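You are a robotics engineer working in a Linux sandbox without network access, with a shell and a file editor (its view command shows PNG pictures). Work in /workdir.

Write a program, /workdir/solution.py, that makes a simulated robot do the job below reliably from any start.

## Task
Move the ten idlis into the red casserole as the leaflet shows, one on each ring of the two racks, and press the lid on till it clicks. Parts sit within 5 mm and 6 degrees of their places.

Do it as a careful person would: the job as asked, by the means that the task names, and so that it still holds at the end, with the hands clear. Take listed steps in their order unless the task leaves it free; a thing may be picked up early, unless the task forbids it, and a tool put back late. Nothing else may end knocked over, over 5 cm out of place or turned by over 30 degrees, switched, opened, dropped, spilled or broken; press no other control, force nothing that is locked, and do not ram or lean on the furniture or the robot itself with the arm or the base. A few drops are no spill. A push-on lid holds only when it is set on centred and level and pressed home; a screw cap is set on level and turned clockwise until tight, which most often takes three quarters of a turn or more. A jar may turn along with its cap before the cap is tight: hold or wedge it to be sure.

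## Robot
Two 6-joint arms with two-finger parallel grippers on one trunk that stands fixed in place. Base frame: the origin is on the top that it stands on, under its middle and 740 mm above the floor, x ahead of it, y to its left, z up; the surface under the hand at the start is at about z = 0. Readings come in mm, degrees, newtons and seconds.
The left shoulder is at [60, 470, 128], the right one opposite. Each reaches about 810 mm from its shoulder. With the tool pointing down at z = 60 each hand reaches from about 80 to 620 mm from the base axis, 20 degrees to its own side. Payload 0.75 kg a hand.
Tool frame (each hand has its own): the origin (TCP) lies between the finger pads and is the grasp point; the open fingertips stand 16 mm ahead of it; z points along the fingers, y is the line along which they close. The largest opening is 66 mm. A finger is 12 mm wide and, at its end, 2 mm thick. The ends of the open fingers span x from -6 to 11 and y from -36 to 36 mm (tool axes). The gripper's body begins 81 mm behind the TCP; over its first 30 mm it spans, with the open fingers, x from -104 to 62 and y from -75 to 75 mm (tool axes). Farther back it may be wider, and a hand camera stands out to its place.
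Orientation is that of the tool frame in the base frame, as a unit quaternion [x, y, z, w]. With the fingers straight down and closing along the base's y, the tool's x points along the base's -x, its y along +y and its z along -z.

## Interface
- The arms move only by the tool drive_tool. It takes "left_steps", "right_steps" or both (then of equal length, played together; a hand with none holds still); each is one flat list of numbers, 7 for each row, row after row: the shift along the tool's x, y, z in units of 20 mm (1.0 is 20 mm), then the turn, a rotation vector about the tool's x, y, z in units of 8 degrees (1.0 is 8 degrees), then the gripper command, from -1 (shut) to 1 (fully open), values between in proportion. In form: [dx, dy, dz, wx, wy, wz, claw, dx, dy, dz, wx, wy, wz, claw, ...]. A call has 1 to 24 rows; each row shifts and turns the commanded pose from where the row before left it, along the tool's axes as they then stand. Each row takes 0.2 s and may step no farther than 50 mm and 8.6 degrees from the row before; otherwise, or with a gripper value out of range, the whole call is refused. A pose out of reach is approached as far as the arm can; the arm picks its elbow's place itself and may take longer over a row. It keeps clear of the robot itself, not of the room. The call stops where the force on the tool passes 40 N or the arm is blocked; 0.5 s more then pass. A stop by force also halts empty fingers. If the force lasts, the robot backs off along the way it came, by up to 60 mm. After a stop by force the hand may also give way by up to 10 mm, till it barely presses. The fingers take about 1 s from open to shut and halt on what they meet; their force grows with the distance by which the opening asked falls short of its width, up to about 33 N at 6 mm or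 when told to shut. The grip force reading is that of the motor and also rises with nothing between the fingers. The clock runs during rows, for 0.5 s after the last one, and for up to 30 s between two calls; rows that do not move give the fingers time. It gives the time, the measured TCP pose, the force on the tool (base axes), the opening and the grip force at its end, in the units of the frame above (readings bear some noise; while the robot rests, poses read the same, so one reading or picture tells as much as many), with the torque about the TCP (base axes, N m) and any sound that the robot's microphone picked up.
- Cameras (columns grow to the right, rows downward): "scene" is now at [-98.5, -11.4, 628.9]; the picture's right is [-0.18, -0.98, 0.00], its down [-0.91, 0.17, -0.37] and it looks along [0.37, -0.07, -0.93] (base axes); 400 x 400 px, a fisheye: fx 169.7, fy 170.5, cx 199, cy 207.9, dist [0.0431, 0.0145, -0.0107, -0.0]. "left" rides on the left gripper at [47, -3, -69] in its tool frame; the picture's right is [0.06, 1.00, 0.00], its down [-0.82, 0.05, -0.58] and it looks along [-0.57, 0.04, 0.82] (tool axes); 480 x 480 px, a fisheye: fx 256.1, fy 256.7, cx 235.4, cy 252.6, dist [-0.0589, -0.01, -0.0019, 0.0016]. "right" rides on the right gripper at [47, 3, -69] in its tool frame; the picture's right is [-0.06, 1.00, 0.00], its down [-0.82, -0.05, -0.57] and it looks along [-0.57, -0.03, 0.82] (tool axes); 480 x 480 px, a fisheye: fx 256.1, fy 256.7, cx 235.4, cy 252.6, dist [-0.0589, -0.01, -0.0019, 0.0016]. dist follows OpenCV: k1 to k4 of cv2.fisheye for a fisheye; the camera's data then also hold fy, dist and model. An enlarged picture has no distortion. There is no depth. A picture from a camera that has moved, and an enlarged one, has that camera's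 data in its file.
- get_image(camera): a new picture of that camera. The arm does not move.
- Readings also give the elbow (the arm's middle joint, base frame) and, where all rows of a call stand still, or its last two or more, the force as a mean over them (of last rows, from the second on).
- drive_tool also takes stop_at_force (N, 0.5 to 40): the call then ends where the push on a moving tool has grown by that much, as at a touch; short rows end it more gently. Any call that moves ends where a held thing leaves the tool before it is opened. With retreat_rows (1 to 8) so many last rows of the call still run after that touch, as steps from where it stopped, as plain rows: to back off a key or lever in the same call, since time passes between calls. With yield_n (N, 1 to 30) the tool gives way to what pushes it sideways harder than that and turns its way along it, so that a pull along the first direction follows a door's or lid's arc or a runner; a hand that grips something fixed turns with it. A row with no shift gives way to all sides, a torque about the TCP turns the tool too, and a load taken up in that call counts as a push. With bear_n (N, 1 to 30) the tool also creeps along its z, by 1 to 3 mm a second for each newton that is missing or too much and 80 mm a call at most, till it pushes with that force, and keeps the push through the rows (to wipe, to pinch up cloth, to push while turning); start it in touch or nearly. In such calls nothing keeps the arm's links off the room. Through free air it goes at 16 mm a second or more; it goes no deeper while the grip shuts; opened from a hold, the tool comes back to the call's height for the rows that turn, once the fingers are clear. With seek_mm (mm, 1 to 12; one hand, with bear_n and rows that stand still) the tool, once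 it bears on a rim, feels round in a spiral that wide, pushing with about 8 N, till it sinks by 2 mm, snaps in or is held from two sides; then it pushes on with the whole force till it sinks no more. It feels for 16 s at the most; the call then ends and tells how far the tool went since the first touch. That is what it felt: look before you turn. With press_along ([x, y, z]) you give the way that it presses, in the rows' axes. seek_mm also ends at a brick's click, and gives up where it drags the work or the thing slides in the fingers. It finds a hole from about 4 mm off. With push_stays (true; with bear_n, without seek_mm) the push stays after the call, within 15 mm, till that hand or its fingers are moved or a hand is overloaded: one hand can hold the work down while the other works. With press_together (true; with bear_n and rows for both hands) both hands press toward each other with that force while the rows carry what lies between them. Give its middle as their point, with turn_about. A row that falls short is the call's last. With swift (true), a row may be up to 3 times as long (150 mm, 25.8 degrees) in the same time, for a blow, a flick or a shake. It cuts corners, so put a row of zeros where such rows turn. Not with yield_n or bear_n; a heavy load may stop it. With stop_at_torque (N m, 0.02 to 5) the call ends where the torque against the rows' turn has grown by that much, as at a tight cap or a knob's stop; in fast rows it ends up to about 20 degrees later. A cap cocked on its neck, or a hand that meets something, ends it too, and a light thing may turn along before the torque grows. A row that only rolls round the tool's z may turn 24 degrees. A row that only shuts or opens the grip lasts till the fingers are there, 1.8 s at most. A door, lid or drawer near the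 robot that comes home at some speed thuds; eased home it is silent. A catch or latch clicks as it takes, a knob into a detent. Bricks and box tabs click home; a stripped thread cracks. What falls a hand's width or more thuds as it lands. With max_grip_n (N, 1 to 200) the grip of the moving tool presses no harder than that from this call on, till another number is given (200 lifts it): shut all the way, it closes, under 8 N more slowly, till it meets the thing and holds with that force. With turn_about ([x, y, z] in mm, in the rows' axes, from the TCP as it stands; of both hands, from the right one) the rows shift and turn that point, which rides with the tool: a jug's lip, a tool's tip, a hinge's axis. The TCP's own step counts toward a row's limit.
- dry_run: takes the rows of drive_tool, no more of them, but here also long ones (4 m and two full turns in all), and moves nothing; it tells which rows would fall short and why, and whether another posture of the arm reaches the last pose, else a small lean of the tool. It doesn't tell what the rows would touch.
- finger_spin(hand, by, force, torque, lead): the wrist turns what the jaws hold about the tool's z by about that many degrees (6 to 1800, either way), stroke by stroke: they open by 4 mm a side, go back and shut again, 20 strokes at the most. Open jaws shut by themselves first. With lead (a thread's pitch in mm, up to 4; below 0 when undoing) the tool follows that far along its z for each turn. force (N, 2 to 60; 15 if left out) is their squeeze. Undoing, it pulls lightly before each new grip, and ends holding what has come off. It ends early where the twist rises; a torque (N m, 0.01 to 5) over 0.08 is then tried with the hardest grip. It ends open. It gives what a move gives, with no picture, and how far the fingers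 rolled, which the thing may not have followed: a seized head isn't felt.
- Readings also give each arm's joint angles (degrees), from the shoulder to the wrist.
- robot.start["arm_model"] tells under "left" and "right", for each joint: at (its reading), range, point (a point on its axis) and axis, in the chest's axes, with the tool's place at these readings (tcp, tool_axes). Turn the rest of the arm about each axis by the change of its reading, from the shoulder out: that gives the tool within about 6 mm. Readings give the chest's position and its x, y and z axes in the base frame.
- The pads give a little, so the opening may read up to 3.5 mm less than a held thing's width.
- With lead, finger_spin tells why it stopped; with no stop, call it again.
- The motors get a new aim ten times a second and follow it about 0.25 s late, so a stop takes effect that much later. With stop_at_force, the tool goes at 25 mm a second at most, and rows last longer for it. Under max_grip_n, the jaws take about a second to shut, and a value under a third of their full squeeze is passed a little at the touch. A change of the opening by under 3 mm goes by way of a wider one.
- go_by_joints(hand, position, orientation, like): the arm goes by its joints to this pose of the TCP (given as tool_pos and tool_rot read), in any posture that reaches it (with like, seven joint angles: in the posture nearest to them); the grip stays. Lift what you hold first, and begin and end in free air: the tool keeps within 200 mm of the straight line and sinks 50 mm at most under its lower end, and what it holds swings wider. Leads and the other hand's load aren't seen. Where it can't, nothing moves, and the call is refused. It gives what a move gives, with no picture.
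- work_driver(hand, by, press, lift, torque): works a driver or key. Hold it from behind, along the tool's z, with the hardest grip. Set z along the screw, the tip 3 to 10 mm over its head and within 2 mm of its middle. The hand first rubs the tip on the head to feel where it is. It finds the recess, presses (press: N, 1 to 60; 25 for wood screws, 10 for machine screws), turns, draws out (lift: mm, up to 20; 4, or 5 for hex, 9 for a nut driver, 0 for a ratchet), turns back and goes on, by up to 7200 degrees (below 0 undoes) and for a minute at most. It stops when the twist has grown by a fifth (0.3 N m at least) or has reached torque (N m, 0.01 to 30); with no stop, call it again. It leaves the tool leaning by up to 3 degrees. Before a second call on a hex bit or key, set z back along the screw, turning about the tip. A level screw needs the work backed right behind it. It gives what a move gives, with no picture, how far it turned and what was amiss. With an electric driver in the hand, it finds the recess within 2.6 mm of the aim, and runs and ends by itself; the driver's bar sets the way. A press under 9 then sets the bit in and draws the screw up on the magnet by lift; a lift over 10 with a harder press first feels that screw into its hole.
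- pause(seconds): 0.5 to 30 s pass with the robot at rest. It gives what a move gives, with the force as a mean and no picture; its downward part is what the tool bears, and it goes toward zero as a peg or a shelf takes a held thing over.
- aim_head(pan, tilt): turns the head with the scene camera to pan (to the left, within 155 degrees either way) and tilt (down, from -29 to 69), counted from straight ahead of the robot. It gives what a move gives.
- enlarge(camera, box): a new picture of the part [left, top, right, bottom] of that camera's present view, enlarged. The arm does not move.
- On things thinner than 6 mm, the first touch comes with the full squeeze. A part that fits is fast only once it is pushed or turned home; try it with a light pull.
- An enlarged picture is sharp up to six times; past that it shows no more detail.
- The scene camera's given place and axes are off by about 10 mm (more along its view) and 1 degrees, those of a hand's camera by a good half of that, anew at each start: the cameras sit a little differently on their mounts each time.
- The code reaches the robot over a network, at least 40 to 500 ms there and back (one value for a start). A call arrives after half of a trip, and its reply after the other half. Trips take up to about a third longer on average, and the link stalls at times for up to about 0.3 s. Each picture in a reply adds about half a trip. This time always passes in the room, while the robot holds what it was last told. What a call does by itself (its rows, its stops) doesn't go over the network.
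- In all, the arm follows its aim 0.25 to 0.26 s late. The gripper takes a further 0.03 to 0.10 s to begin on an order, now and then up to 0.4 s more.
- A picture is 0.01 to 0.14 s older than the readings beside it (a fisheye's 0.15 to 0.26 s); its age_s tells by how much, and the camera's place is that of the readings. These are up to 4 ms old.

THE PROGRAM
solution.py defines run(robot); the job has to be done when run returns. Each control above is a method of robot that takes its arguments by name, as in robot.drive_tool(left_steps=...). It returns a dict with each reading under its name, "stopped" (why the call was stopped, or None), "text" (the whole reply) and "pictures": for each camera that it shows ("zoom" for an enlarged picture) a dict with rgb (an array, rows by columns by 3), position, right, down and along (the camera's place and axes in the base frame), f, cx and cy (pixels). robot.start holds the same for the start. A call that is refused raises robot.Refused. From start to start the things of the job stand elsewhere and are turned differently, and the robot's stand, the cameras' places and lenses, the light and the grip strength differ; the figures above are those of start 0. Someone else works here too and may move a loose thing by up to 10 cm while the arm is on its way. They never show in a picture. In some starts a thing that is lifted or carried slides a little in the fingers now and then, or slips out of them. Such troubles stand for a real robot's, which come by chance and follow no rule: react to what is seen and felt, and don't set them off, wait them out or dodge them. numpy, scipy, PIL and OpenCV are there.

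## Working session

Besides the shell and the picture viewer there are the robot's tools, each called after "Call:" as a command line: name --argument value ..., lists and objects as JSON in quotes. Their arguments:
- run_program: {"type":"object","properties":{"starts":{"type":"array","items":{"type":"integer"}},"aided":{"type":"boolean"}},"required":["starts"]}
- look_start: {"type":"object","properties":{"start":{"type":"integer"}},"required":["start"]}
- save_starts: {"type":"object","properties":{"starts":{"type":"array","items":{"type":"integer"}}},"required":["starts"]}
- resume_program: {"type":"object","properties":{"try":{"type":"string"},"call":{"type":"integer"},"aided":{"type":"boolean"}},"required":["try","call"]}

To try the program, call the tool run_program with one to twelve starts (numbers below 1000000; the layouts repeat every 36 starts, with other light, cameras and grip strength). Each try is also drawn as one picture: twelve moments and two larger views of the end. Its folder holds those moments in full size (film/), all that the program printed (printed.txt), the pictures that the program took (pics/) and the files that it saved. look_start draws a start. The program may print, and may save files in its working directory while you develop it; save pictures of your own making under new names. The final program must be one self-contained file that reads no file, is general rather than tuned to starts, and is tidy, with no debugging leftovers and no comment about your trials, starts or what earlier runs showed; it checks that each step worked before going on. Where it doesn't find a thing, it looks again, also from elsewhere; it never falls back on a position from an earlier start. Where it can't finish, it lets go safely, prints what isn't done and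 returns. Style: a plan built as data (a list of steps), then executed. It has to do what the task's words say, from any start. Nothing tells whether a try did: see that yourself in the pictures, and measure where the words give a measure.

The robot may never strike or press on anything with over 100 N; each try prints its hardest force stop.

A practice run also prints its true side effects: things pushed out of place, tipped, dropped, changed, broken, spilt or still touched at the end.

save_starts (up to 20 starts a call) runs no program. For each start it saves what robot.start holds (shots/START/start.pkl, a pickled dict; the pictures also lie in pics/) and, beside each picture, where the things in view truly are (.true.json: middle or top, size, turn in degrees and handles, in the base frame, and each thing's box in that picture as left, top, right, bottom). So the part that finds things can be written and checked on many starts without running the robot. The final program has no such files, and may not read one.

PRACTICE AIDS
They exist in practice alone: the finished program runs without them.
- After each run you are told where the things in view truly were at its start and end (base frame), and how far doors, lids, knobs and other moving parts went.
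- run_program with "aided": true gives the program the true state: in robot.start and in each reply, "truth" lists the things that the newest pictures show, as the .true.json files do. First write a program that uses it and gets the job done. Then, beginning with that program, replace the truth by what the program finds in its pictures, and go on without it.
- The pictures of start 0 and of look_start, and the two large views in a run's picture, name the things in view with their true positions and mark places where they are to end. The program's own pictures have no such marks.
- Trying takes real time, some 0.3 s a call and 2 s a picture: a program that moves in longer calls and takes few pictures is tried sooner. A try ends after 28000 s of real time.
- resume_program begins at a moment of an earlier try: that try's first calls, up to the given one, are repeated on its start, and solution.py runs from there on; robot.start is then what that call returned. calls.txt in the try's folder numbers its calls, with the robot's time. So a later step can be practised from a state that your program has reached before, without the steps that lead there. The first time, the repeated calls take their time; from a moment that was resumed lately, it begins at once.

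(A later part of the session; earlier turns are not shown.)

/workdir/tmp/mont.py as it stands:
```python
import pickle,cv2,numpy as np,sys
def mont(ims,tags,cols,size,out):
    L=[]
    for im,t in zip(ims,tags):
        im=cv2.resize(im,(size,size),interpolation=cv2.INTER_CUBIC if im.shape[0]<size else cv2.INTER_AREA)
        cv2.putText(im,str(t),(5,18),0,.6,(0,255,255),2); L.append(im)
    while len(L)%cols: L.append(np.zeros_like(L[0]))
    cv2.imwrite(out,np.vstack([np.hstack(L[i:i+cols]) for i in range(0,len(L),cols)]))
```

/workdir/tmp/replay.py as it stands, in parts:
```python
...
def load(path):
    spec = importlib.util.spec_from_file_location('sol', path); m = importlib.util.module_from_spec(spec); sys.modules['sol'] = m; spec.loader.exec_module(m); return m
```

```bash
cd /workdir && cat src/world.py src/plan.py src/job.py; cat tmp/dbg.py; cat tmp/main1.py
```

```text
# ---------------------------------------------------------------- what is where

IDLI_COUNT = 10


class World:
    """The robot and all that it knows of the things on the table."""

    def __init__(self, robot):
        self.robot, self.head = robot, Head(robot)
        self.hands = {side: Hand(robot, side) for side in SHOULDER}
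        self.things, self.leaflet = [], None
        self.back = self.left_end = 0.0  # the hands stay within the part of the table where things were seen

    def every(self, *kinds):
        return [thing for thing in self.things if thing.kind in kinds]

    def the(self, kind):
        if not self.every(kind):
            raise Trouble(f"the {kind.name} is not to be seen")
        return self.every(kind)[0]

    def inside(self, thing):
        """Whether a thing lies in or on the casserole."""
        return thing.kind is not CASSEROLE and any(apart(thing.pose, pot.pose) < 113 for pot in self.every(CASSEROLE))

    def footing(self, thing):
        """The height at which a thing outside the casserole rests, and how far that is in doubt."""
        gap = min([apart(thing.pose, plate.pose) for plate in self.every(PLATE)], default=np.inf)
        if thing.kind is not IDLI or gap > 125:
            return 0.0, 0.4
        return (5.0, 1.0) if gap < 85 else (2.0, 3.0)

    def survey(self, view, slack):
        """Takes the things outside the casserole from a view of the whole table; those in it move with it."""
        contents = [thing for thing in self.things if self.inside(thing)]
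        before, self.things = self.every(CASSEROLE), []
        for kind, count in ((CASSEROLE, 1), (LID, 1), (SMALL_RACK, 1), (LARGE_RACK, 1), (PLATE, 2), (IDLI, IDLI_COUNT)):
            found = [Thing(kind, fit.pose) for fit in find_things(view, kind, TABLE, TABLE_HALF, count + 2, slack)]
            for thing in found:
                thing.pose = stood(view, kind, thing.pose, self.footing(thing)[0])
            self.things += [thing for thing in found if not self.inside(thing)][:count]
        for old, new in zip(before, self.every(CASSEROLE)):
            for thing in contents:
                thing.pose = frame((new.pose - old.pose)[:3, 3] * [1, 1, 0]) @ thing.pose
        self.things += contents
        self.leaflet = find_leaflet(view)
        far = np.max([thing.pose[:2, 3] for thing in self.things] + [[700, 520]], axis=0)
        self.back, self.left_end = np.maximum(far + [62, 110], [self.back, self.left_end])

    def sightings(self, view, doubt, turned):
        """The marks of the known things near a camera, each sought within doubt of its place."""
        found, by_hand = [], view.camera is not self.head
        for thing in self.every(IDLI, CASSEROLE, LID, *RACKS):
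            if by_hand and apart(thing.pose, view.pose) > (200 if doubt > 30 else 330):
                continue
            if by_hand and thing.kind in RACKS:
                fit = fit_rack(view, thing.pose, ROUGH * [2, 2, 2, 4, 4, 1], reach=doubt)
                if fit.shown * fit.matched > 0.4:
                    if thing not in turned:
                        turned.add(thing)
                        thing.pose = frame(thing.pose[:3, 3], turn("z", heading_of(fit.pose)))
                    fifths = round((heading_of(fit.pose) - heading_of(thing.pose)) / 72)
                    found.append((view, thing, fit.marks._replace(points=fit.marks.points @ turn("z", 72 * fifths).T)))
            else:
                found += [(view, thing, fit.marks)
                          for fit in find_things(view, thing.kind, thing.pose, doubt, 1, ROUGH * [1, 1, 2, 2, 2, 1])]
        return found

    def calibrate(self, overview, views):
        """Works out how the arms' readings and the cameras are off, from views of the same things."""
        for hand in self.hands.values():
            hand.mount = find_mount(hand, [view for view in views if view.camera is hand])
        turned = set()
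        for doubt in (48, 20, 10):
            for view in views:
                view.camera.place_view(view)
            sightings = [sighting for view in (*views, overview) for sighting in self.sightings(view, doubt, turned)]
            adjust([self.head, *self.hands.values()], sightings, self.footing)
        return sightings


# ---------------------------------------------------------------- keeping clear

def box_points(xs, ys, zs):
    grid = [np.linspace(low, high, 2 + int((high - low) / 22)) for low, high in (xs, ys, zs)]
    points = np.stack(np.meshgrid(*grid), axis=-1).reshape(-1, 3)
    on_faces = np.isclose(points, [xs[0], ys[0], zs[0]]) | np.isclose(points, [xs[1], ys[1], zs[1]])
    return points[on_faces.sum(axis=1) >= 2]


GRIPPER_BODY = np.vstack([box_points((40, 64), (-12, 12), (-100, -58)), box_points((-30, 30), (-75, 75), (-111, -81)),
                          box_points((-104, -35), (-24, 24), (-140, -81)),
                          *[circle(45, z, 10) for z in (-140, -175, -210, -245)]])
ROBOT_SOLIDS = [(0, 0, 0, 52, 0, 700)] + [(x, y, 0, radius, 0, top) for x, y, _ in SHOULDER.values()
                                          for radius, top in ((105, 25), (55, 190))]
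JOINT_LOW, JOINT_HIGH = np.array([-120, -100, 38, -150, 12, -172]), np.array([120, 68, 170, 150, 123, 172])


def within_reach(hand, poses):
    joints = joints_for(hand.side, poses) - hand.errors[:6]
    spans = np.linalg.norm(poses[..., :2, 3] - SHOULDER[hand.side][:2], axis=-1)
    return ((joints > JOINT_LOW) & (joints < JOINT_HIGH)).all(axis=-1) & (spans > 150)


def gaps(world, poses, points, leave_out=None):
    """For each pose, how near the points that ride on it come to each obstacle; one column an obstacle."""
    x, y, z = np.moveaxis(np.float32(poses[:, :3, :3] @ points.T + poses[:, :3, 3:]), 1, 0)
    solids = ROBOT_SOLIDS + [(*thing.pose[:2, 3], inner, outer, thing.pose[2, 3] + bottom, thing.pose[2, 3] + top)
                             for thing in world.things if thing is not leave_out
                             for inner, outer, bottom, top in thing.kind.solids]
    found = [z.min(axis=1) + 6, world.back - x.max(axis=1), world.left_end - y.max(axis=1)]
    for middle_x, middle_y, inner, outer, bottom, top in np.float32(solids):
        radius = np.hypot(x - middle_x, y - middle_y)
        aside = np.maximum(radius - outer, inner - radius) if inner else radius - outer
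        above = np.maximum(z - top, bottom - z)
        outside = np.hypot(np.maximum(aside, 0), np.maximum(above, 0))
        found.append((outside + np.minimum(np.maximum(aside, above), 0)).min(axis=1))
    x, y, z = np.moveaxis(abs(carry(np.linalg.inv(world.leaflet), np.dstack([x, y, z]))), 2, 0)
    slant = unit(np.array([LEAFLET_HEIGHT, LEAFLET_DEPTH / 2]))
    front, side = slant[0] * x + slant[1] * (z - LEAFLET_HEIGHT), y - LEAFLET_WIDTH / 2
    found.append(np.maximum(front, side).min(axis=1) - 4)
    return np.transpose(found)


def hand_points(hand, opening=FULL_OPENING, loaded=True):
    load = [carry(hand.hold, hand.held.kind.hull)] if hand.held and loaded else []
    return np.vstack([GRIPPER_BODY, *finger_points(opening), *load])


def best_pose(world, hand, poses, costs, heights=(0,), leave_out=None, least_gap=1.5):
    """The cheapest and roomiest of the tool poses that the open hand can take at all these heights above it."""
    poses, costs = poses.reshape(-1, 4, 4), np.broadcast_to(costs, poses.shape[:-2]).ravel()
    reached = np.all([within_reach(hand, raised(poses, height)) for height in heights], axis=0)
    if not reached.any():
        return None
    poses, points = poses[reached], hand_points(hand, loaded=False)
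    room = np.min([gaps(world, raised(poses, height), points, leave_out) for height in heights], axis=0)
    costs = costs[reached] + 3 * np.exp((least_gap - room.clip(0)) / 4).sum(axis=1)
    costs[room.min(axis=1) < least_gap] = np.inf
    return poses[costs.argmin()] if np.isfinite(costs.min()) else None


def route(world, hand, target):
    """Waypoints of the lowest way to the target on which the hand and its load keep clear of everything."""
    start, points = hand.pose, hand_points(hand, hand.width)

    def room(poses):
        return gaps(world, poses, points, hand.held).min(axis=1)

    for margin in (20, 10, 4):
        for height in range(40, 260, 15):
            up, over = (raised(pose, max(height - pose[2, 3], 0)) for pose in (start, target))
            middle = sweep(hand.side, up, over, 10.0)
            middle = middle[len(middle) // 2]
            inward = np.r_[unit(SHOULDER[hand.side][:2] - middle[:2, 3]), 0]
            detours = [70 * inward, 140 * inward, 210 * inward, [50, 0, 0], [100, 0, 0]]
            for via in ([], *([frame(detour) @ middle] for detour in detours)):
                corners = [up, *via, over]
                path = np.concatenate([[up], *(sweep(hand.side, a, b, 20.0) for a, b in zip(corners, corners[1:]))])
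                if not within_reach(hand, path[1:]).all():
                    continue
                clear = room(path)
                near_ends = [clear[i] - 1 + 0.2 * np.linalg.norm(path[:, :3, 3] - path[i, :3, 3], axis=1) for i in (0, -1)]
                if (clear >= np.clip(np.min(near_ends, axis=0), 3, margin)).all():
                    ends = [pose for pose, end in ((up, start), (over, target)) if pose[2, 3] == end[2, 3]]
                    return [pose for pose in corners if not any(pose is end for end in ends)] + [target]
    raise Trouble(f"the {hand.side} hand finds no clear way")


# ---------------------------------------------------------------- the work

PAD = np.array([4.0, 0.0, 8.0])  # where a thing's grasp point lies in the tool frame
HOVER = 60.0
YAWS = np.arange(-165.0, 166.0, 15.0)


def tool_at(point, axes, point_in_tool):
    return frame(point - axes @ point_in_tool, axes)


class Job:
    def __init__(self, robot):
        self.robot, self.world = robot, World(robot)
        self.left, self.right = self.world.hands["left"], self.world.hands["right"]

    # ---- getting about

    def travel(self, hand, target):
        other = self.left if hand is self.right else self.right
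        if apart(other.pose, other.rest) > 40:
            other.move(*route(self.world, other, other.rest))
        hand.move(*route(self.world, hand, target))

    def vantage(self, hand, pose, distance, turned=0.0, least_gap=15):
        """A tool pose from which the hand camera looks down on a place."""
        yaw, pitch = np.meshgrid(np.arange(-150.0, 151, 15), np.arange(0.0, 46, 9))
        poses = tool_at(pose[:3, 3], tool_axes(bearing(hand.side, pose[:3, 3]) + yaw, pitch), [30, 0, distance])
        return best_pose(self.world, hand, poses, abs(yaw - turned) / 60 + pitch / 20, least_gap=least_gap)

    # ---- getting to know the table and the robot's own errors

    def prepare(self):
        world = self.world
        for hand in (self.left, self.right):
            hand.start_afresh(hand.rest)
        self.robot.aim_head(pan=0, tilt=55)
        overview = world.head.look()
        world.survey(overview, ROUGH)
        idlis = [thing for thing in world.every(IDLI) if self.vantage(self.left, thing.pose, 150, 0, 35) is not None]
        spread = [min(idlis, key=lambda thing: apart(thing.pose, self.left.rest))]
        while len(spread) < min(4, len(idlis)):
            spread.append(max(idlis, key=lambda thing: min(apart(thing.pose, other.pose) for other in spread)))
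        looks = [(self.left, thing, 150, turned) for thing, turned in zip(spread, (0, 60, 0, -60))]
        looks += [(self.left, spread[0], 110, -90)]
        looks += [(self.right, world.the(kind), distance, turned) for kind, distance, turned in (
            (LID, 200, 0), (LARGE_RACK, 150, 0), (SMALL_RACK, 130, -75), (SMALL_RACK, 170, 60), (CASSEROLE, 230, 0))]
        views = []
        for hand, thing, distance, turned in looks:
            pose = self.vantage(hand, thing.pose, distance, turned, 35)
            if pose is not None:
                self.travel(hand, pose)
                views.append(hand.look())
        self.sightings = world.calibrate(overview, views)
        overview.pose = world.head.true_camera(overview.reported, world.head.errors)
        world.survey(overview, LEVEL)

    # ---- taking hold

    def choose_grasp(self, hand, thing, pitches):
        yaw, pitch = np.meshgrid(YAWS, pitches)
        axes = tool_axes(bearing(hand.side, thing.pose[:3, 3]) + yaw, pitch)
        poses = tool_at(carry(thing.pose, thing.kind.grasp_point), axes, PAD)
        return best_pose(self.world, hand, poses, abs(yaw) / 200 + abs(pitch - pitches[0]) / 20,
                         (0, 20, HOVER), leave_out=thing)

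    def locate(self, hand, thing):
        """Looks for a thing from where the hand is, and notes where it lies."""
        view = hand.look()
        if thing.kind in RACKS:
            fit = fit_rack(view, thing.pose, ROUGH, reach=30)
            fits = [fit] if fit.shown * fit.matched > 0.3 else []
        else:
            fits = find_things(view, thing.kind, thing.pose, 30, 1, LEVEL)
        if not fits:
            raise Trouble(f"the {thing.name} is not where it was")
        thing.pose = fits[0].pose
        LOG("locate", thing.name, round(fits[0].shown, 2), round(fits[0].matched, 2), OFF(self.robot, thing.kind, thing.pose))

    def pick(self, hand, thing, pitches):
        for _ in range(3):
            grasp, before = self.choose_grasp(hand, thing, pitches), thing.pose
            if grasp is None:
                raise Trouble(f"the {hand.side} hand has no room to take the {thing.name}")
            self.travel(hand, raised(grasp, HOVER))
            self.locate(hand, thing)
            if apart(before, thing.pose) < 10:
                break
        grasp = tool_at(carry(thing.pose, thing.kind.grasp_point), grasp[:3, :3], PAD)
        self.lower(hand, grasp, (25, 0), 1.5)
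        hand.set_opening(0, max_grip_n=thing.kind.grip_force)
        LOG("grasp", thing.name, hand.width)
        hand.held, hand.hold = thing, np.linalg.inv(hand.pose) @ thing.pose
        hand.move(raised(hand.pose, 35), step=12)
        self.check_hold(hand, hand.look())

    def check_hold(self, hand, view):
        thing, before = hand.held, hand.hold
        if thing.kind in RACKS:
            fit = fit_rack(view, view.tool @ hand.hold, np.array([4, 4, 4, 5, 5, 5]))
        else:
            fit = fit_outline(view, thing.kind, view.tool @ hand.hold, np.array([5, 5, 5, 2, 2, 2]))
        if fit.matched > 0.5:
            hand.hold = np.linalg.inv(view.tool) @ fit.pose
        LOG("hold", hand.width, round(fit.shown, 2), round(fit.matched, 2), change_between(before, hand.hold), OFF(self.robot, thing.kind, view.tool @ hand.hold))

    def lower(self, hand, pose, heights, aside=1.0):
        for height in heights:
            last = height == heights[-1]
            if not hand.settle(raised(pose, height), aside, 1.5 if last else 3.0, 2 if last else 4):
                raise Trouble(f"the {hand.side} hand does not get down to its place")

    # ---- setting down

    def choose_release(self, hand, target, hover):
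        kind = hand.held.kind
        turns = np.arange(0.0, 360, 72 if kind in RACKS else 6)
        axes = hand.hold[:3, :3].T
        if kind is IDLI:
            axes = tool_axes(0, min(tilt_of(hand.hold), 25))
        poses = tool_at(carry(target, kind.grasp_point), target[:3, :3] @ turn("z", turns) @ axes,
                        carry(hand.hold, kind.grasp_point))
        costs = [abs(wrap(heading_of(pose) - bearing(hand.side, pose[:3, 3]))) / 200 for pose in poses]
        release = best_pose(self.world, hand, poses, costs, (0, 20, 40, hover), leave_out=hand.held)
        if release is None:
            raise Trouble(f"the {hand.side} hand has no room to set the {kind.name} down")
        return release

    def let_go(self, hand, height):
        hand.held.pose = hand.pose @ hand.hold
        hand.held = None
        hand.set_opening(FULL_OPENING)
        hand.move(raised(hand.pose, height), step=20)

    def free_spot(self):
        """A clear place on the table that both hands reach."""
        x, y = np.mgrid[130:421:10, -130:131:10].reshape(2, -1)
        spots = frame(np.c_[x, y, np.zeros_like(x)])
        room = gaps(self.world, spots, np.zeros((1, 3)) + [0, 0, 1], self.left.held)[:, 1:].min(axis=1)
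        far = np.max([np.linalg.norm(spots[:, :2, 3] - shoulder[:2], axis=1) for shoulder in SHOULDER.values()], axis=0)
        return spots[(np.minimum(room, 90) - far / 10 - 1000 * (far > 610)).argmax()]

    def hand_over(self, idli):
        self.pick(self.left, idli, (15, 24, 32, 39, 45))
        release = self.choose_release(self.left, raised(self.free_spot(), 1.5), 40)
        self.travel(self.left, raised(release, 30))
        self.lower(self.left, release, (12, 1), 6)
        self.let_go(self.left, 45)
        idli.pose = level(idli.pose, 0)

    def seat_rack(self, kind):
        world, hand = self.world, self.right
        rack, pot = world.the(kind), world.the(CASSEROLE)
        self.travel(hand, self.vantage(hand, pot.pose, 230))
        self.locate(hand, pot)
        self.pick(hand, rack, (10, 17, 24, 30))
        seat = frame([*pot.pose[:2, 3], SEAT_HEIGHT[kind]])
        hover = 112 - SEAT_HEIGHT[kind]
        release = self.choose_release(hand, seat, hover)
        self.travel(hand, raised(release, hover))
        self.check_hold(hand, hand.look())
        release = self.choose_release(hand, seat, hover)
        self.lower(hand, release, (85, 50, 35, 12, 4) if kind is SMALL_RACK else (45, 30, 12, 4))
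        self.let_go(hand, hover)
        view = hand.look()
        fit = fit_rack(view, rack.pose, ROUGH)
        LOG("rack", fit.shown, fit.matched, change_between(seat, fit.pose), OFF(self.robot, kind, fit.pose))
        rack.pose = fit.pose

    def seat_idli(self, kind, ring):
        world, hand = self.world, self.right
        rack = world.the(kind)
        loose = [thing for thing in world.every(IDLI) if not world.inside(thing)]
        idli = min(loose, key=lambda thing: apart(thing.pose, frame([150, -50, 0])))
        if self.choose_grasp(hand, idli, (15, 20)) is None:
            self.hand_over(idli)
        self.pick(hand, idli, (15, 20))
        hover = 112 - SEAT_HEIGHT[kind]
        release = self.choose_release(hand, frame(carry(rack.pose, RINGS[ring])), hover)
        self.travel(hand, raised(release, hover))
        view = hand.look()
        self.check_hold(hand, view)
        fit = fit_rack(view, rack.pose, np.array([4, 4, 2, 0.5, 0.5, 3]))
        LOG("rack", fit.shown, fit.matched, change_between(rack.pose, fit.pose), OFF(self.robot, kind, fit.pose))
        seat = frame(carry(fit.pose, RINGS[ring]))
        release = tool_at(carry(seat, IDLI.grasp_point), release[:3, :3], carry(hand.hold, IDLI.grasp_point))
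        self.lower(hand, release, (25, 8, 1.5))
        self.let_go(hand, hover)
        fit = fit_outline(hand.look(), IDLI, seat, LEVEL)
        LOG("idli", fit.shown, fit.matched, change_between(seat, fit.pose), OFF(self.robot, IDLI, fit.pose))
        idli.pose = level(idli.pose, seat[2, 3])

    def seat_lid(self):
        world, hand = self.world, self.right
        lid, pot = world.the(LID), world.the(CASSEROLE)
        self.travel(hand, self.vantage(hand, pot.pose, 230))
        self.locate(hand, pot)
        self.pick(hand, lid, (0, 8, 15))
        seat = frame([*pot.pose[:2, 3], SEAT_HEIGHT[LID]])
        release = self.choose_release(hand, seat, 35)
        self.travel(hand, raised(release, 35))
        self.check_hold(hand, hand.look())
        release = self.choose_release(hand, seat, 35)
        self.lower(hand, release, (16,))


import pickle, time
np.set_printoptions(suppress=True, linewidth=200, precision=1)
_lines = []; LAGS = []; WALL = []; NOTES = []; _spy = []
def LOG(*a):
    _lines.append((f'{len(_spy[0].calls):3d} ' if _spy else '') + ' '.join(f'{x:.2f}' if isinstance(x, float) else str(x) for x in a)); open('log.txt', 'w').write('\n'.join(_lines) + '\n')
_HALF = {'idli': 12, 'small rack': 15.5, 'large rack': 15.5, 'lid': 27, 'casserole': 45, 'steamer plate': 17}
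def truths(robot):
    t = getattr(robot, 'truth', None) or []
    if isinstance(t, dict): t = [x for v in t.values() for x in v]
    return t
def OFF(robot, kind, pose):
    c = carry(pose, [0, 0, _HALF[kind.name]])
    d = [c - np.array(t['centre']) for t in truths(robot) if kind.name in t['name']]
    return 'off ' + str(min(d, key=np.linalg.norm)) if d else ''
class Spy:
    def __init__(self, robot): self._r = robot; self.start = robot.start; self.Refused = robot.Refused; self.calls = []; self.truth = robot.start.get('truth'); _spy.append(self)
    def __getattr__(self, name):
        def call(**k):
            t0 = time.time(); r = getattr(self._r, name)(**k); self.calls.append((name, k, r)); WALL.append((name, t0, time.time()))
            if r.get('truth'): self.truth = r['truth']
            odd = [(x, r[x]) for x in r if not x.startswith(('left_', 'right_', 'chest', 'head', 'time', 'text', 'truth', 'pictures', 'stopped', 'taken')) and 'allow a turn' not in x and 'times;' not in x]
            if odd or r.get('stopped'): LOG('ODD', name, r.get('stopped'), odd)
            return r
        return call

def DUMP(robot):
    pickle.dump(LAGS, open('lags.pkl', 'wb')); pickle.dump((WALL, NOTES), open('wall.pkl', 'wb')); pickle.dump((robot.start, robot.calls), open('calls.pkl', 'wb'))
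def run(robot):
    robot = Spy(robot); job = Job(robot)
    try:
        job.prepare()
        for h in job.world.hands.values(): LOG(h.errors, change_between(h.given_mount, h.mount)[:3])
        LOG([(t.name[:5], OFF(robot, t.kind, t.pose)[4:]) for t in job.world.things])
        for kind in RACKS:
            job.seat_rack(kind)
            for ring in range(5):
                job.seat_idli(kind, ring)
        job.seat_lid()
        job.world.head.look()
    except Exception:
        import traceback; print(traceback.format_exc()[-900:])
    pickle.dump(LAGS, open('lags.pkl', 'wb'))
    pickle.dump((robot.start, robot.calls), open('calls.pkl', 'wb'))
```

```bash
cd /workdir && cat tmp/t9.py; cat tmp/pics.py; cat tmp/replay.py; cat tmp/main3.py; ls runs | tail -30; ls shots | wc -l
```

```text
from replay import *
os.makedirs('rp',exist_ok=True); os.chdir('rp')
S=load('/workdir/tmp/lib.py'); np=S.np; cv2=S.cv2
from scipy.optimize import least_squares
data=[]
for run in ['017_start3','017_start4','017_start5']:
    rob=Replay(run); job=S.Job(rob); w=job.world; calls=rob.todo
    looks=[]; l0=w.head.look
    w.head.look=lambda: (looks.append(l0()),looks[-1])[1]
    job.prepare(); h=job.right; lid=w.the(S.LID)
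    v=looks[0]
    for f in S.find_things(v,S.IDLI,S.TABLE,S.TABLE_HALF,25,S.LEVEL)[8:]: print('   ',f.pose[:3,3],round(f.shown,2),round(f.matched,2))
    pose=None
    for i,(n,k,r) in enumerate(calls,1):
        if 'right_tool_pos' in r: h.note(r)
        if n=='get_image' and k['camera']=='right' and i<43:
            v=S.View(r['pictures']['right'],h); h.place_view(v)
            if h.width>60:
                if S.apart(v.pose,lid.pose)>150: continue
                f=S.find_things(v,S.LID,lid.pose,20,1,S.LEVEL)
                if not f: continue
                f=f[0]; lid.pose=f.pose; g=None
            else:
                if g is None: g=np.linalg.inv(last)@lid.pose
                f=S.fit_outline(v,S.LID,v.tool@g,np.array([5,5,5,2,2,2]))
            K=S.Kind('k',[(20.5,47),(20.5,43),(19,51),(15,54)],S.PALE,[(0,21,0,54)])
            fk=S.fit_outline(v,K,f.pose,np.array([5,5,5,.1,.1,1]),4)
            print(run,i,round(f.shown,2),round(fk.shown,2),round(fk.matched,2),S.change_between(f.pose,fk.pose)[:3])
            data.append((v,f.pose,fk.marks))
        if n=='drive_tool' and k.get('max_grip_n'): last=h.pose
def prof(p): 
    a=np.radians(np.arange(-90,91,15)); return [(p[0]-p[2]+p[2]*np.cos(x),p[1]+p[3]*np.sin(x)) for x in a]
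def res(p):
    O=np.vstack([S.circle(r,z,96) for r,z in prof(p)]); out=[]
    for v,pose,m in data:
        px=v.project(S.carry(pose,O)); out.append((px@m.across.T).max(0)-(m.pixels*m.across).sum(1))
    return np.concatenate(out)
r=least_squares(res,[20.5,48,5,6],loss='soft_l1'); print(r.x,np.median(abs(r.fun)))
from mont import mont
ims=[]
for v,pose,m in data[:8]:
    x,y=m.pixels.mean(0).astype(int); im=cv2.resize(np.uint8(v.rgb.clip(0,255))[y-90:y+90,x-90:x+90,::-1],None,fx=2,fy=2)
    for u,t in m.pixels: cv2.circle(im,(int((u-x+90)*2),int((t-y+90)*2)),1,(255,0,0),-1)
    ims.append(im)
mont(ims,range(8),4,300,'/workdir/tmp/a.png')
import sys,pickle; sys.path.insert(0,'/workdir/tmp')
from mont import *
run=sys.argv[1]; s,c=pickle.load(open(f'/workdir/runs/{run}/calls.pkl','rb'))
P=[(i,k,p) for i,(n,_,r) in enumerate(c,1) for k,p in (r.get('pictures') or {}).items()]
sel=sys.argv[2]
if ':' in sel:
    a,b=[int(x) if x else None for x in sel.split(':')]; P=P[a:b]
elif '-' in sel:
    a,b=[int(x) for x in sel.split('-')]; P=[p for p in P if a<=p[0]<=b]
else: P=[p for p in P if p[0] in [int(x) for x in sel.split(',')]]
cols=int(sys.argv[3]) if len(sys.argv)>3 else 4; size=int(sys.argv[4]) if len(sys.argv)>4 else 360
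mont([np.ascontiguousarray(np.uint8(p['rgb'])[...,::-1]) for _,_,p in P],[f'{i} {k}' for i,k,_ in P],min(cols,len(P)),size,'/workdir/tmp/a.png')
import sys, pickle, importlib.util, os
class Refused(Exception): pass
class End(BaseException): pass
class Replay:
    Refused = Refused
    def __init__(self, run):
        self.start, self.todo = pickle.load(open(f'/workdir/runs/{run}/calls.pkl', 'rb')); self.i = 0
    def __getattr__(self, name):
        def call(**k):
            if self.i >= len(self.todo): raise End()
            n, _, r = self.todo[self.i]; self.i += 1
            if n != name: raise End(f'diverged at {self.i}: {name} for {n}')
            return r
        return call
def load(path):
    spec = importlib.util.spec_from_file_location('sol', path); m = importlib.util.module_from_spec(spec); sys.modules['sol'] = m; spec.loader.exec_module(m); return m
def tr(robot, name):
    return [t['centre'] + [t['tilt']] for t in robot.truth if name in t['name']][0]
def run(robot):
    robot = Spy(robot); job = Job(robot); w = job.world; hand = job.right
    try:
        method = {399: 'yield', 350: 'yield', 317: 'bear', 327: 'top', 365: 'top'}.get(int(tr(robot, 'cass')[0]), 'bear')
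        job.prepare()
        lid, pot = w.the(LID), w.the(CASSEROLE)
        def say(tag):
            r = robot.calls[-1][2]
            LOG(tag, hand.pose[:3, 3], r['right_contact_force'], 'lid-pot', np.subtract(tr(robot, 'lid'), tr(robot, 'cass')), tr(robot, 'cass'), r['text'][r['text'].find('head pan'):][26:])
            return 'snap' in r['text']
        def quiet(f, *a, **k):
            try: f(*a, **k)
            except Trouble: pass
        job.travel(hand, job.vantage(hand, pot.pose, 230)); job.locate(hand, pot)
        job.pick(hand, lid, (10, 15, 5))
        for offset, way in ((5, 0), (3.5, 90), (2.5, 200), (1.5, 300), (0, 0)):
            seat = frame([*pot.pose[:2, 3], SEAT_HEIGHT[LID]]) @ frame(offset * turn('z', way)[:, 0])
            release = job.choose_release(hand, seat, 35)
            if offset == 5: job.travel(hand, raised(release, 35))
            job.check_hold(hand, hand.look())
            release = job.choose_release(hand, seat, 35)
            job.lower(hand, release, (14, 12), 0.7)
            say(f'{method} {offset} above')
            down = (hand.reading[:3, :3].T @ [0, 0, -1.]).tolist()
            hand.move(raised(release, 1), step=3, learn=False); done = say('set')
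            if method == 'top':
                held, hold = hand.held, hand.hold; job.let_go(hand, 35); say('let go')
                hand.set_opening(0)
                top = tool_at(carry(seat, [0, 0, 54]), tool_axes(heading_of(release)), [4, 0, 16])
                hand.settle(raised(top, 12)); hand.move(raised(top, 2), learn=False)
                for n in (15, 22, 30):
                    if not done: quiet(hand.drive, [hand.command] * 12, bear_n=n); done = say(f'press {n}')
                hand.move(raised(top, 45), learn=False); say('up'); hand.start_afresh(hand.reading); hand.set_opening(66)
                if done: break
                job.locate(hand, lid); job.pick(hand, lid, (10, 15, 5))
            else:
                for n in (15, 22, 30):
                    if not done: quiet(hand.drive, [hand.command] * 12, bear_n=n, press_along=down, **({'yield_n': 1} if method == 'yield' else {})); done = say(f'press {n}')
                quiet(hand.drive, [hand.command] * 2); say('still')
                if done:
                    quiet(hand.drive, [hand.command] * 6, yield_n=1); say('relaxed')
                    hand.set_opening(66); say('open'); job.let_go(hand, 40); say('up'); break
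                hand.move(raised(hand.pose, 30), learn=False); say('up'); hand.start_afresh(hand.reading)
        job.travel(hand, job.vantage(hand, pot.pose, 250)); hand.look()
    except Exception:
        import traceback; print(traceback.format_exc()[-900:])
    DUMP(robot)
003_start1
004_start0
005_start0
006_start0
007_start0
008_start1
008_start10
008_start3
008_start8
009_start0
009_start1
010_start1
011_start0
012_start0
013_start0
014_start0
014_start1
014_start2
014_start3
015_start1
015_start4
015_start5
016_start1
016_start2
016_start3
017_start1
017_start2
017_start3
017_start4
017_start5
36
```

View /workdir/start0/pics/000_scene.png

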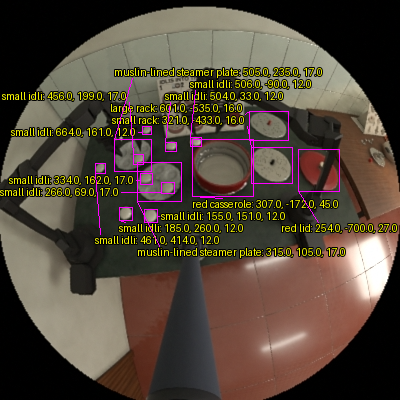

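```bash
cd /workdir/tmp && sed -i "s#^from mont import mont#sys.path.insert(0,'/workdir/tmp'); from mont import mont#" t9.py && time python t9.py 2>&1 | tail -50
```

```text
/workdir/tmp/t9.py:42: RuntimeWarning: Mean of empty slice.
  x,y=m.pixels.mean(0).astype(int); im=cv2.resize(np.uint8(v.rgb.clip(0,255))[y-90:y+90,x-90:x+90,::-1],None,fx=2,fy=2)
numpy/_core/_methods.py:136: RuntimeWarning: invalid value encountered in divide
  ret = um.true_divide(
/workdir/tmp/t9.py:42: RuntimeWarning: invalid value encountered in cast
  x,y=m.pixels.mean(0).astype(int); im=cv2.resize(np.uint8(v.rgb.clip(0,255))[y-90:y+90,x-90:x+90,::-1],None,fx=2,fy=2)
/workdir/tmp/t9.py:42: RuntimeWarning: overflow encountered in scalar subtract
  x,y=m.pixels.mean(0).astype(int); im=cv2.resize(np.uint8(v.rgb.clip(0,255))[y-90:y+90,x-90:x+90,::-1],None,fx=2,fy=2)
    [343.7  47.3  -3.3] 1.0 0.94
    [ 505.9 -106.     1.1] 1.0 0.83
017_start3 20 1.0 1.0 1.0 [-1.6  0.3  8.6]
017_start3 39 0.38 0.33 0.0 [0. 0. 0.]
017_start3 42 0.38 0.33 0.0 [0. 0. 0.]
    [619.5 235.3  -1.8] 1.0 0.78
017_start4 20 0.99 1.0 1.0 [-1.3  1.  12.2]
017_start4 32 0.64 1.0 0.81 [-2.5  1.3  7.3]
017_start4 37 0.35 0.64 0.61 [-2.6  1.   3.5]
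017_start4 39 0.32 0.64 0.63 [-1.8 -0.1  3.8]
    [344.7 162.1  -2.5] 1.0 0.96
    [344.4  45.3  -4.2] 1.0 0.94
017_start5 20 1.0 1.0 1.0 [-0.   0.6  7. ]
017_start5 32 0.67 1.0 0.79 [-1.5  1.7  6.5]
017_start5 37 0.33 0.65 0.66 [-1.6  1.5  3.5]
017_start5 40 0.33 0.65 0.68 [-1.5 -0.6  3.6]
[21.4 46.3  1.6  5.9] 0.38129331236279995
Traceback (most recent call last):
  File "/workdir/tmp/t9.py", line 42, in <module>
    x,y=m.pixels.mean(0).astype(int); im=cv2.resize(np.uint8(v.rgb.clip(0,255))[y-90:y+90,x-90:x+90,::-1],None,fx=2,fy=2)
                                         ~~~~~~~~~~^^^^^^^^^^^^^^^^^^^^^^^^^^^^^^^^^^^^^^^^^^^^^^^^^^^^^^^^^^^^^^^^^^^^^^
cv2.error: OpenCV(4.12.0) /io/opencv/modules/imgproc/src/resize.cpp:4208: error: (-215:Assertion failed) !ssize.empty() in function 'resize'

real	1m16.219s
user	1m14.169s
sys	0m1.910s
```

```bash
cd /workdir && grep -v settle runs/017_start3/log.txt | cut -c1-260 | head -30; grep -h hold runs/017_start*/log.txt | cut -c1-120; python - <<'E'
import sys,pickle; sys.path.insert(0,'/workdir/tmp')
from mont import *
ims=[];lab=[]
for run,ids in (('017_start3',(32,39,42)),('017_start4',(32,37,39))):
    s,c=pickle.load(open(f'/workdir/runs/{run}/calls.pkl','rb'))
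    for i,(n,k,r) in enumerate(c,1):
        if n=='get_image' and 30<=i<=43: ims.append(np.ascontiguousarray(np.uint8(r['pictures']['right']['rgb'])[...,::-1])); lab.append(f'{run[-1]}:{i}')
mont(ims,lab,4,300,'/workdir/tmp/a.png')
E
```

```text
 30 locate casserole 0.99 1.00 off [ 3.9  0.6 -1. ]
 32 locate lid 0.64 0.98 off [ 1.1 -0.1  0.4]
 34 locate lid 0.68 1.00 off [0.8 0.2 1. ]
 37 grasp lid 40.90
 39 hold 40.90 0.33 1.00 [ 1.8 -0.3  0.  -1.  -0.9  0.2] off [-2.   0.2  0.9]
 42 hold 40.90 0.35 1.00 [-0.2  0.3  0.2  0.1  0.2 -0. ] off [ 3.  -0.6 -1.7]
 47 bear 5 above [ 327.3 -149.5  147.1] [-0.5, -0.1, -0.8] lid-pot [ 5.  1. 77.  0.] [317.0, -154.0, 45.0, 0] ]
 48 set [ 327.5 -149.2  137.8] [-0.6, -0.3, 5.8] lid-pot [ 5.  2. 68.  2.] [317.0, -154.0, 45.0, 0] ]
 49 press 15 [ 327.2 -148.6  137.4] [-4.5, -3.1, 14.0] lid-pot [ 5.  2. 68.  2.] [317.0, -154.0, 45.0, 0] ]
 50 press 22 [ 327.3 -148.2  137.3] [-6.9, -8.1, 22.5] lid-pot [ 4.  2. 67.  2.] [318.0, -153.0, 45.0, 0] ]
 51 press 30 [ 327.5 -147.8  136.8] [-9.1, -9.9, 29.5] lid-pot [ 4.  2. 67.  2.] [318.0, -153.0, 45.0, 0] ]
 52 still [ 327.5 -147.6  136.8] [-10.3, -9.3, 28.9] lid-pot [ 4.  2. 67.  2.] [318.0, -153.0, 45.0, 0] ]
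 53 up [ 328.7 -149.7  148.8] [0.7, 1.6, -5.9] lid-pot [ 6. -1. 79.  1.] [318.0, -153.0, 45.0, 0] ]
 55 hold 40.60 0.35 1.00 [-1.4 -0.9 -0.5  0.3  0.3 -0.1] off [ 5.7 -0.1 -0.2]
 59 bear 3.5 above [ 320.8 -147.5  145.7] [-3.5, -4.3, -4.4] lid-pot [-3.  1. 76.  0.] [318.0, -153.0, 45.0, 0] ]
 60 set [ 322.6 -147.7  135.1] [0.7, 0.6, 2.9] lid-pot [ 0.  0. 66.  0.] [317.0, -152.0, 45.0, 0] ]
 61 press 15 [ 323.1 -147.3  134.8] [-0.4, -3.7, 13.6] lid-pot [ 1.  1. 65.  0.] [317.0, -152.0, 45.0, 0] ]
 62 ODD drive_tool None [('heard', 'snap')]
 62 press 22 [ 323.  -148.   133.7] [-5.1, -7.4, 21.0] lid-pot [ 0.  0. 64.  0.] [317.0, -152.0, 45.0, 0] ]
heard: snap
 63 still [ 323.  -148.   133.7] [-4.8, -6.9, 20.2] lid-pot [ 0.  0. 64.  0.] [317.0, -152.0, 45.0, 0] ]
 64 relaxed [ 323.  -147.9  133.7] [-4.9, -6.9, 20.2] lid-pot [ 0.  1. 64.  0.] [318.0, -152.0, 45.0, 0] ]
 65 open [ 322.4 -146.4  123.6] [0.1, 1.1, 6.5] lid-pot [ 0.  0. 64.  0.] [318.0, -151.0, 45.0, 0] ]
 67 up [ 320.9 -147.7  153.4] [0.6, 1.5, -3.9] lid-pot [ 0.  0. 64.  0.] [318.0, -151.0, 45.0, 0] ]
 37 hold 41.20 0.33 1.00 [-1.4  1.2  0.1 -0.  -0.   0. ] off [ 9.1 -2.1 -1.4]
 40 hold 41.20 0.35 1.00 [ 2.7 -0.3  0.1 -0.3 -0.9  0. ] off [1.5 1.2 1. ]
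 54 hold 41.20 0.32 1.00 [ 1.2 -1.  -0.7  0.8  0.6 -0.2] off [1.  0.2 0.7]
 66 hold 40.90 0.31 1.00 [ 0.7  0.5 -0.6 -0.1  0.4  0. ] off [1.4 0.9 0.2]
 37 hold 40.40 0.19 1.00 [-0.8  0.7 -0.3  0.  -0.2 -0. ] off [ 0.2 -1.2 -0.7]
 40 hold 40.40 0.19 0.86 [-0.7 -0.2  0.2 -0.1  0.2  0. ] off [ 0.5 -1.7  0.2]
 50 hold 40.40 0.17 0.00 [0. 0. 0. 0. 0. 0.] off [ 1.1 -1.2 -0.2]
 39 hold 40.90 0.33 1.00 [ 1.8 -0.3  0.  -1.  -0.9  0.2] off [-2.   0.2  0.9]
 42 hold 40.90 0.35 1.00 [-0.2  0.3  0.2  0.1  0.2 -0. ] off [ 3.  -0.6 -1.7]
 55 hold 40.60 0.35 1.00 [-1.4 -0.9 -0.5  0.3  0.3 -0.1] off [ 5.7 -0.1 -0.2]
 37 hold 40.80 0.35 1.00 [-0.6  0.3 -0.4  0.1 -0.3 -0. ] off [-0.8 -1.5 -0.4]
 39 hold 40.80 0.33 1.00 [ 1.3 -0.6  0.1 -0.4 -0.4  0.1] off [ 0.2 -2.1  0.1]
 37 hold 41.50 0.33 1.00 [-0.8  0.6 -0.2 -0.1 -0.2  0. ] off [-0.8 -2.9 -0.3]
 40 hold 41.50 0.33 0.96 [ 0.6 -0.5  0.1 -0.3 -0.1  0. ] off [ 2.6 -3.5  0.5]
```

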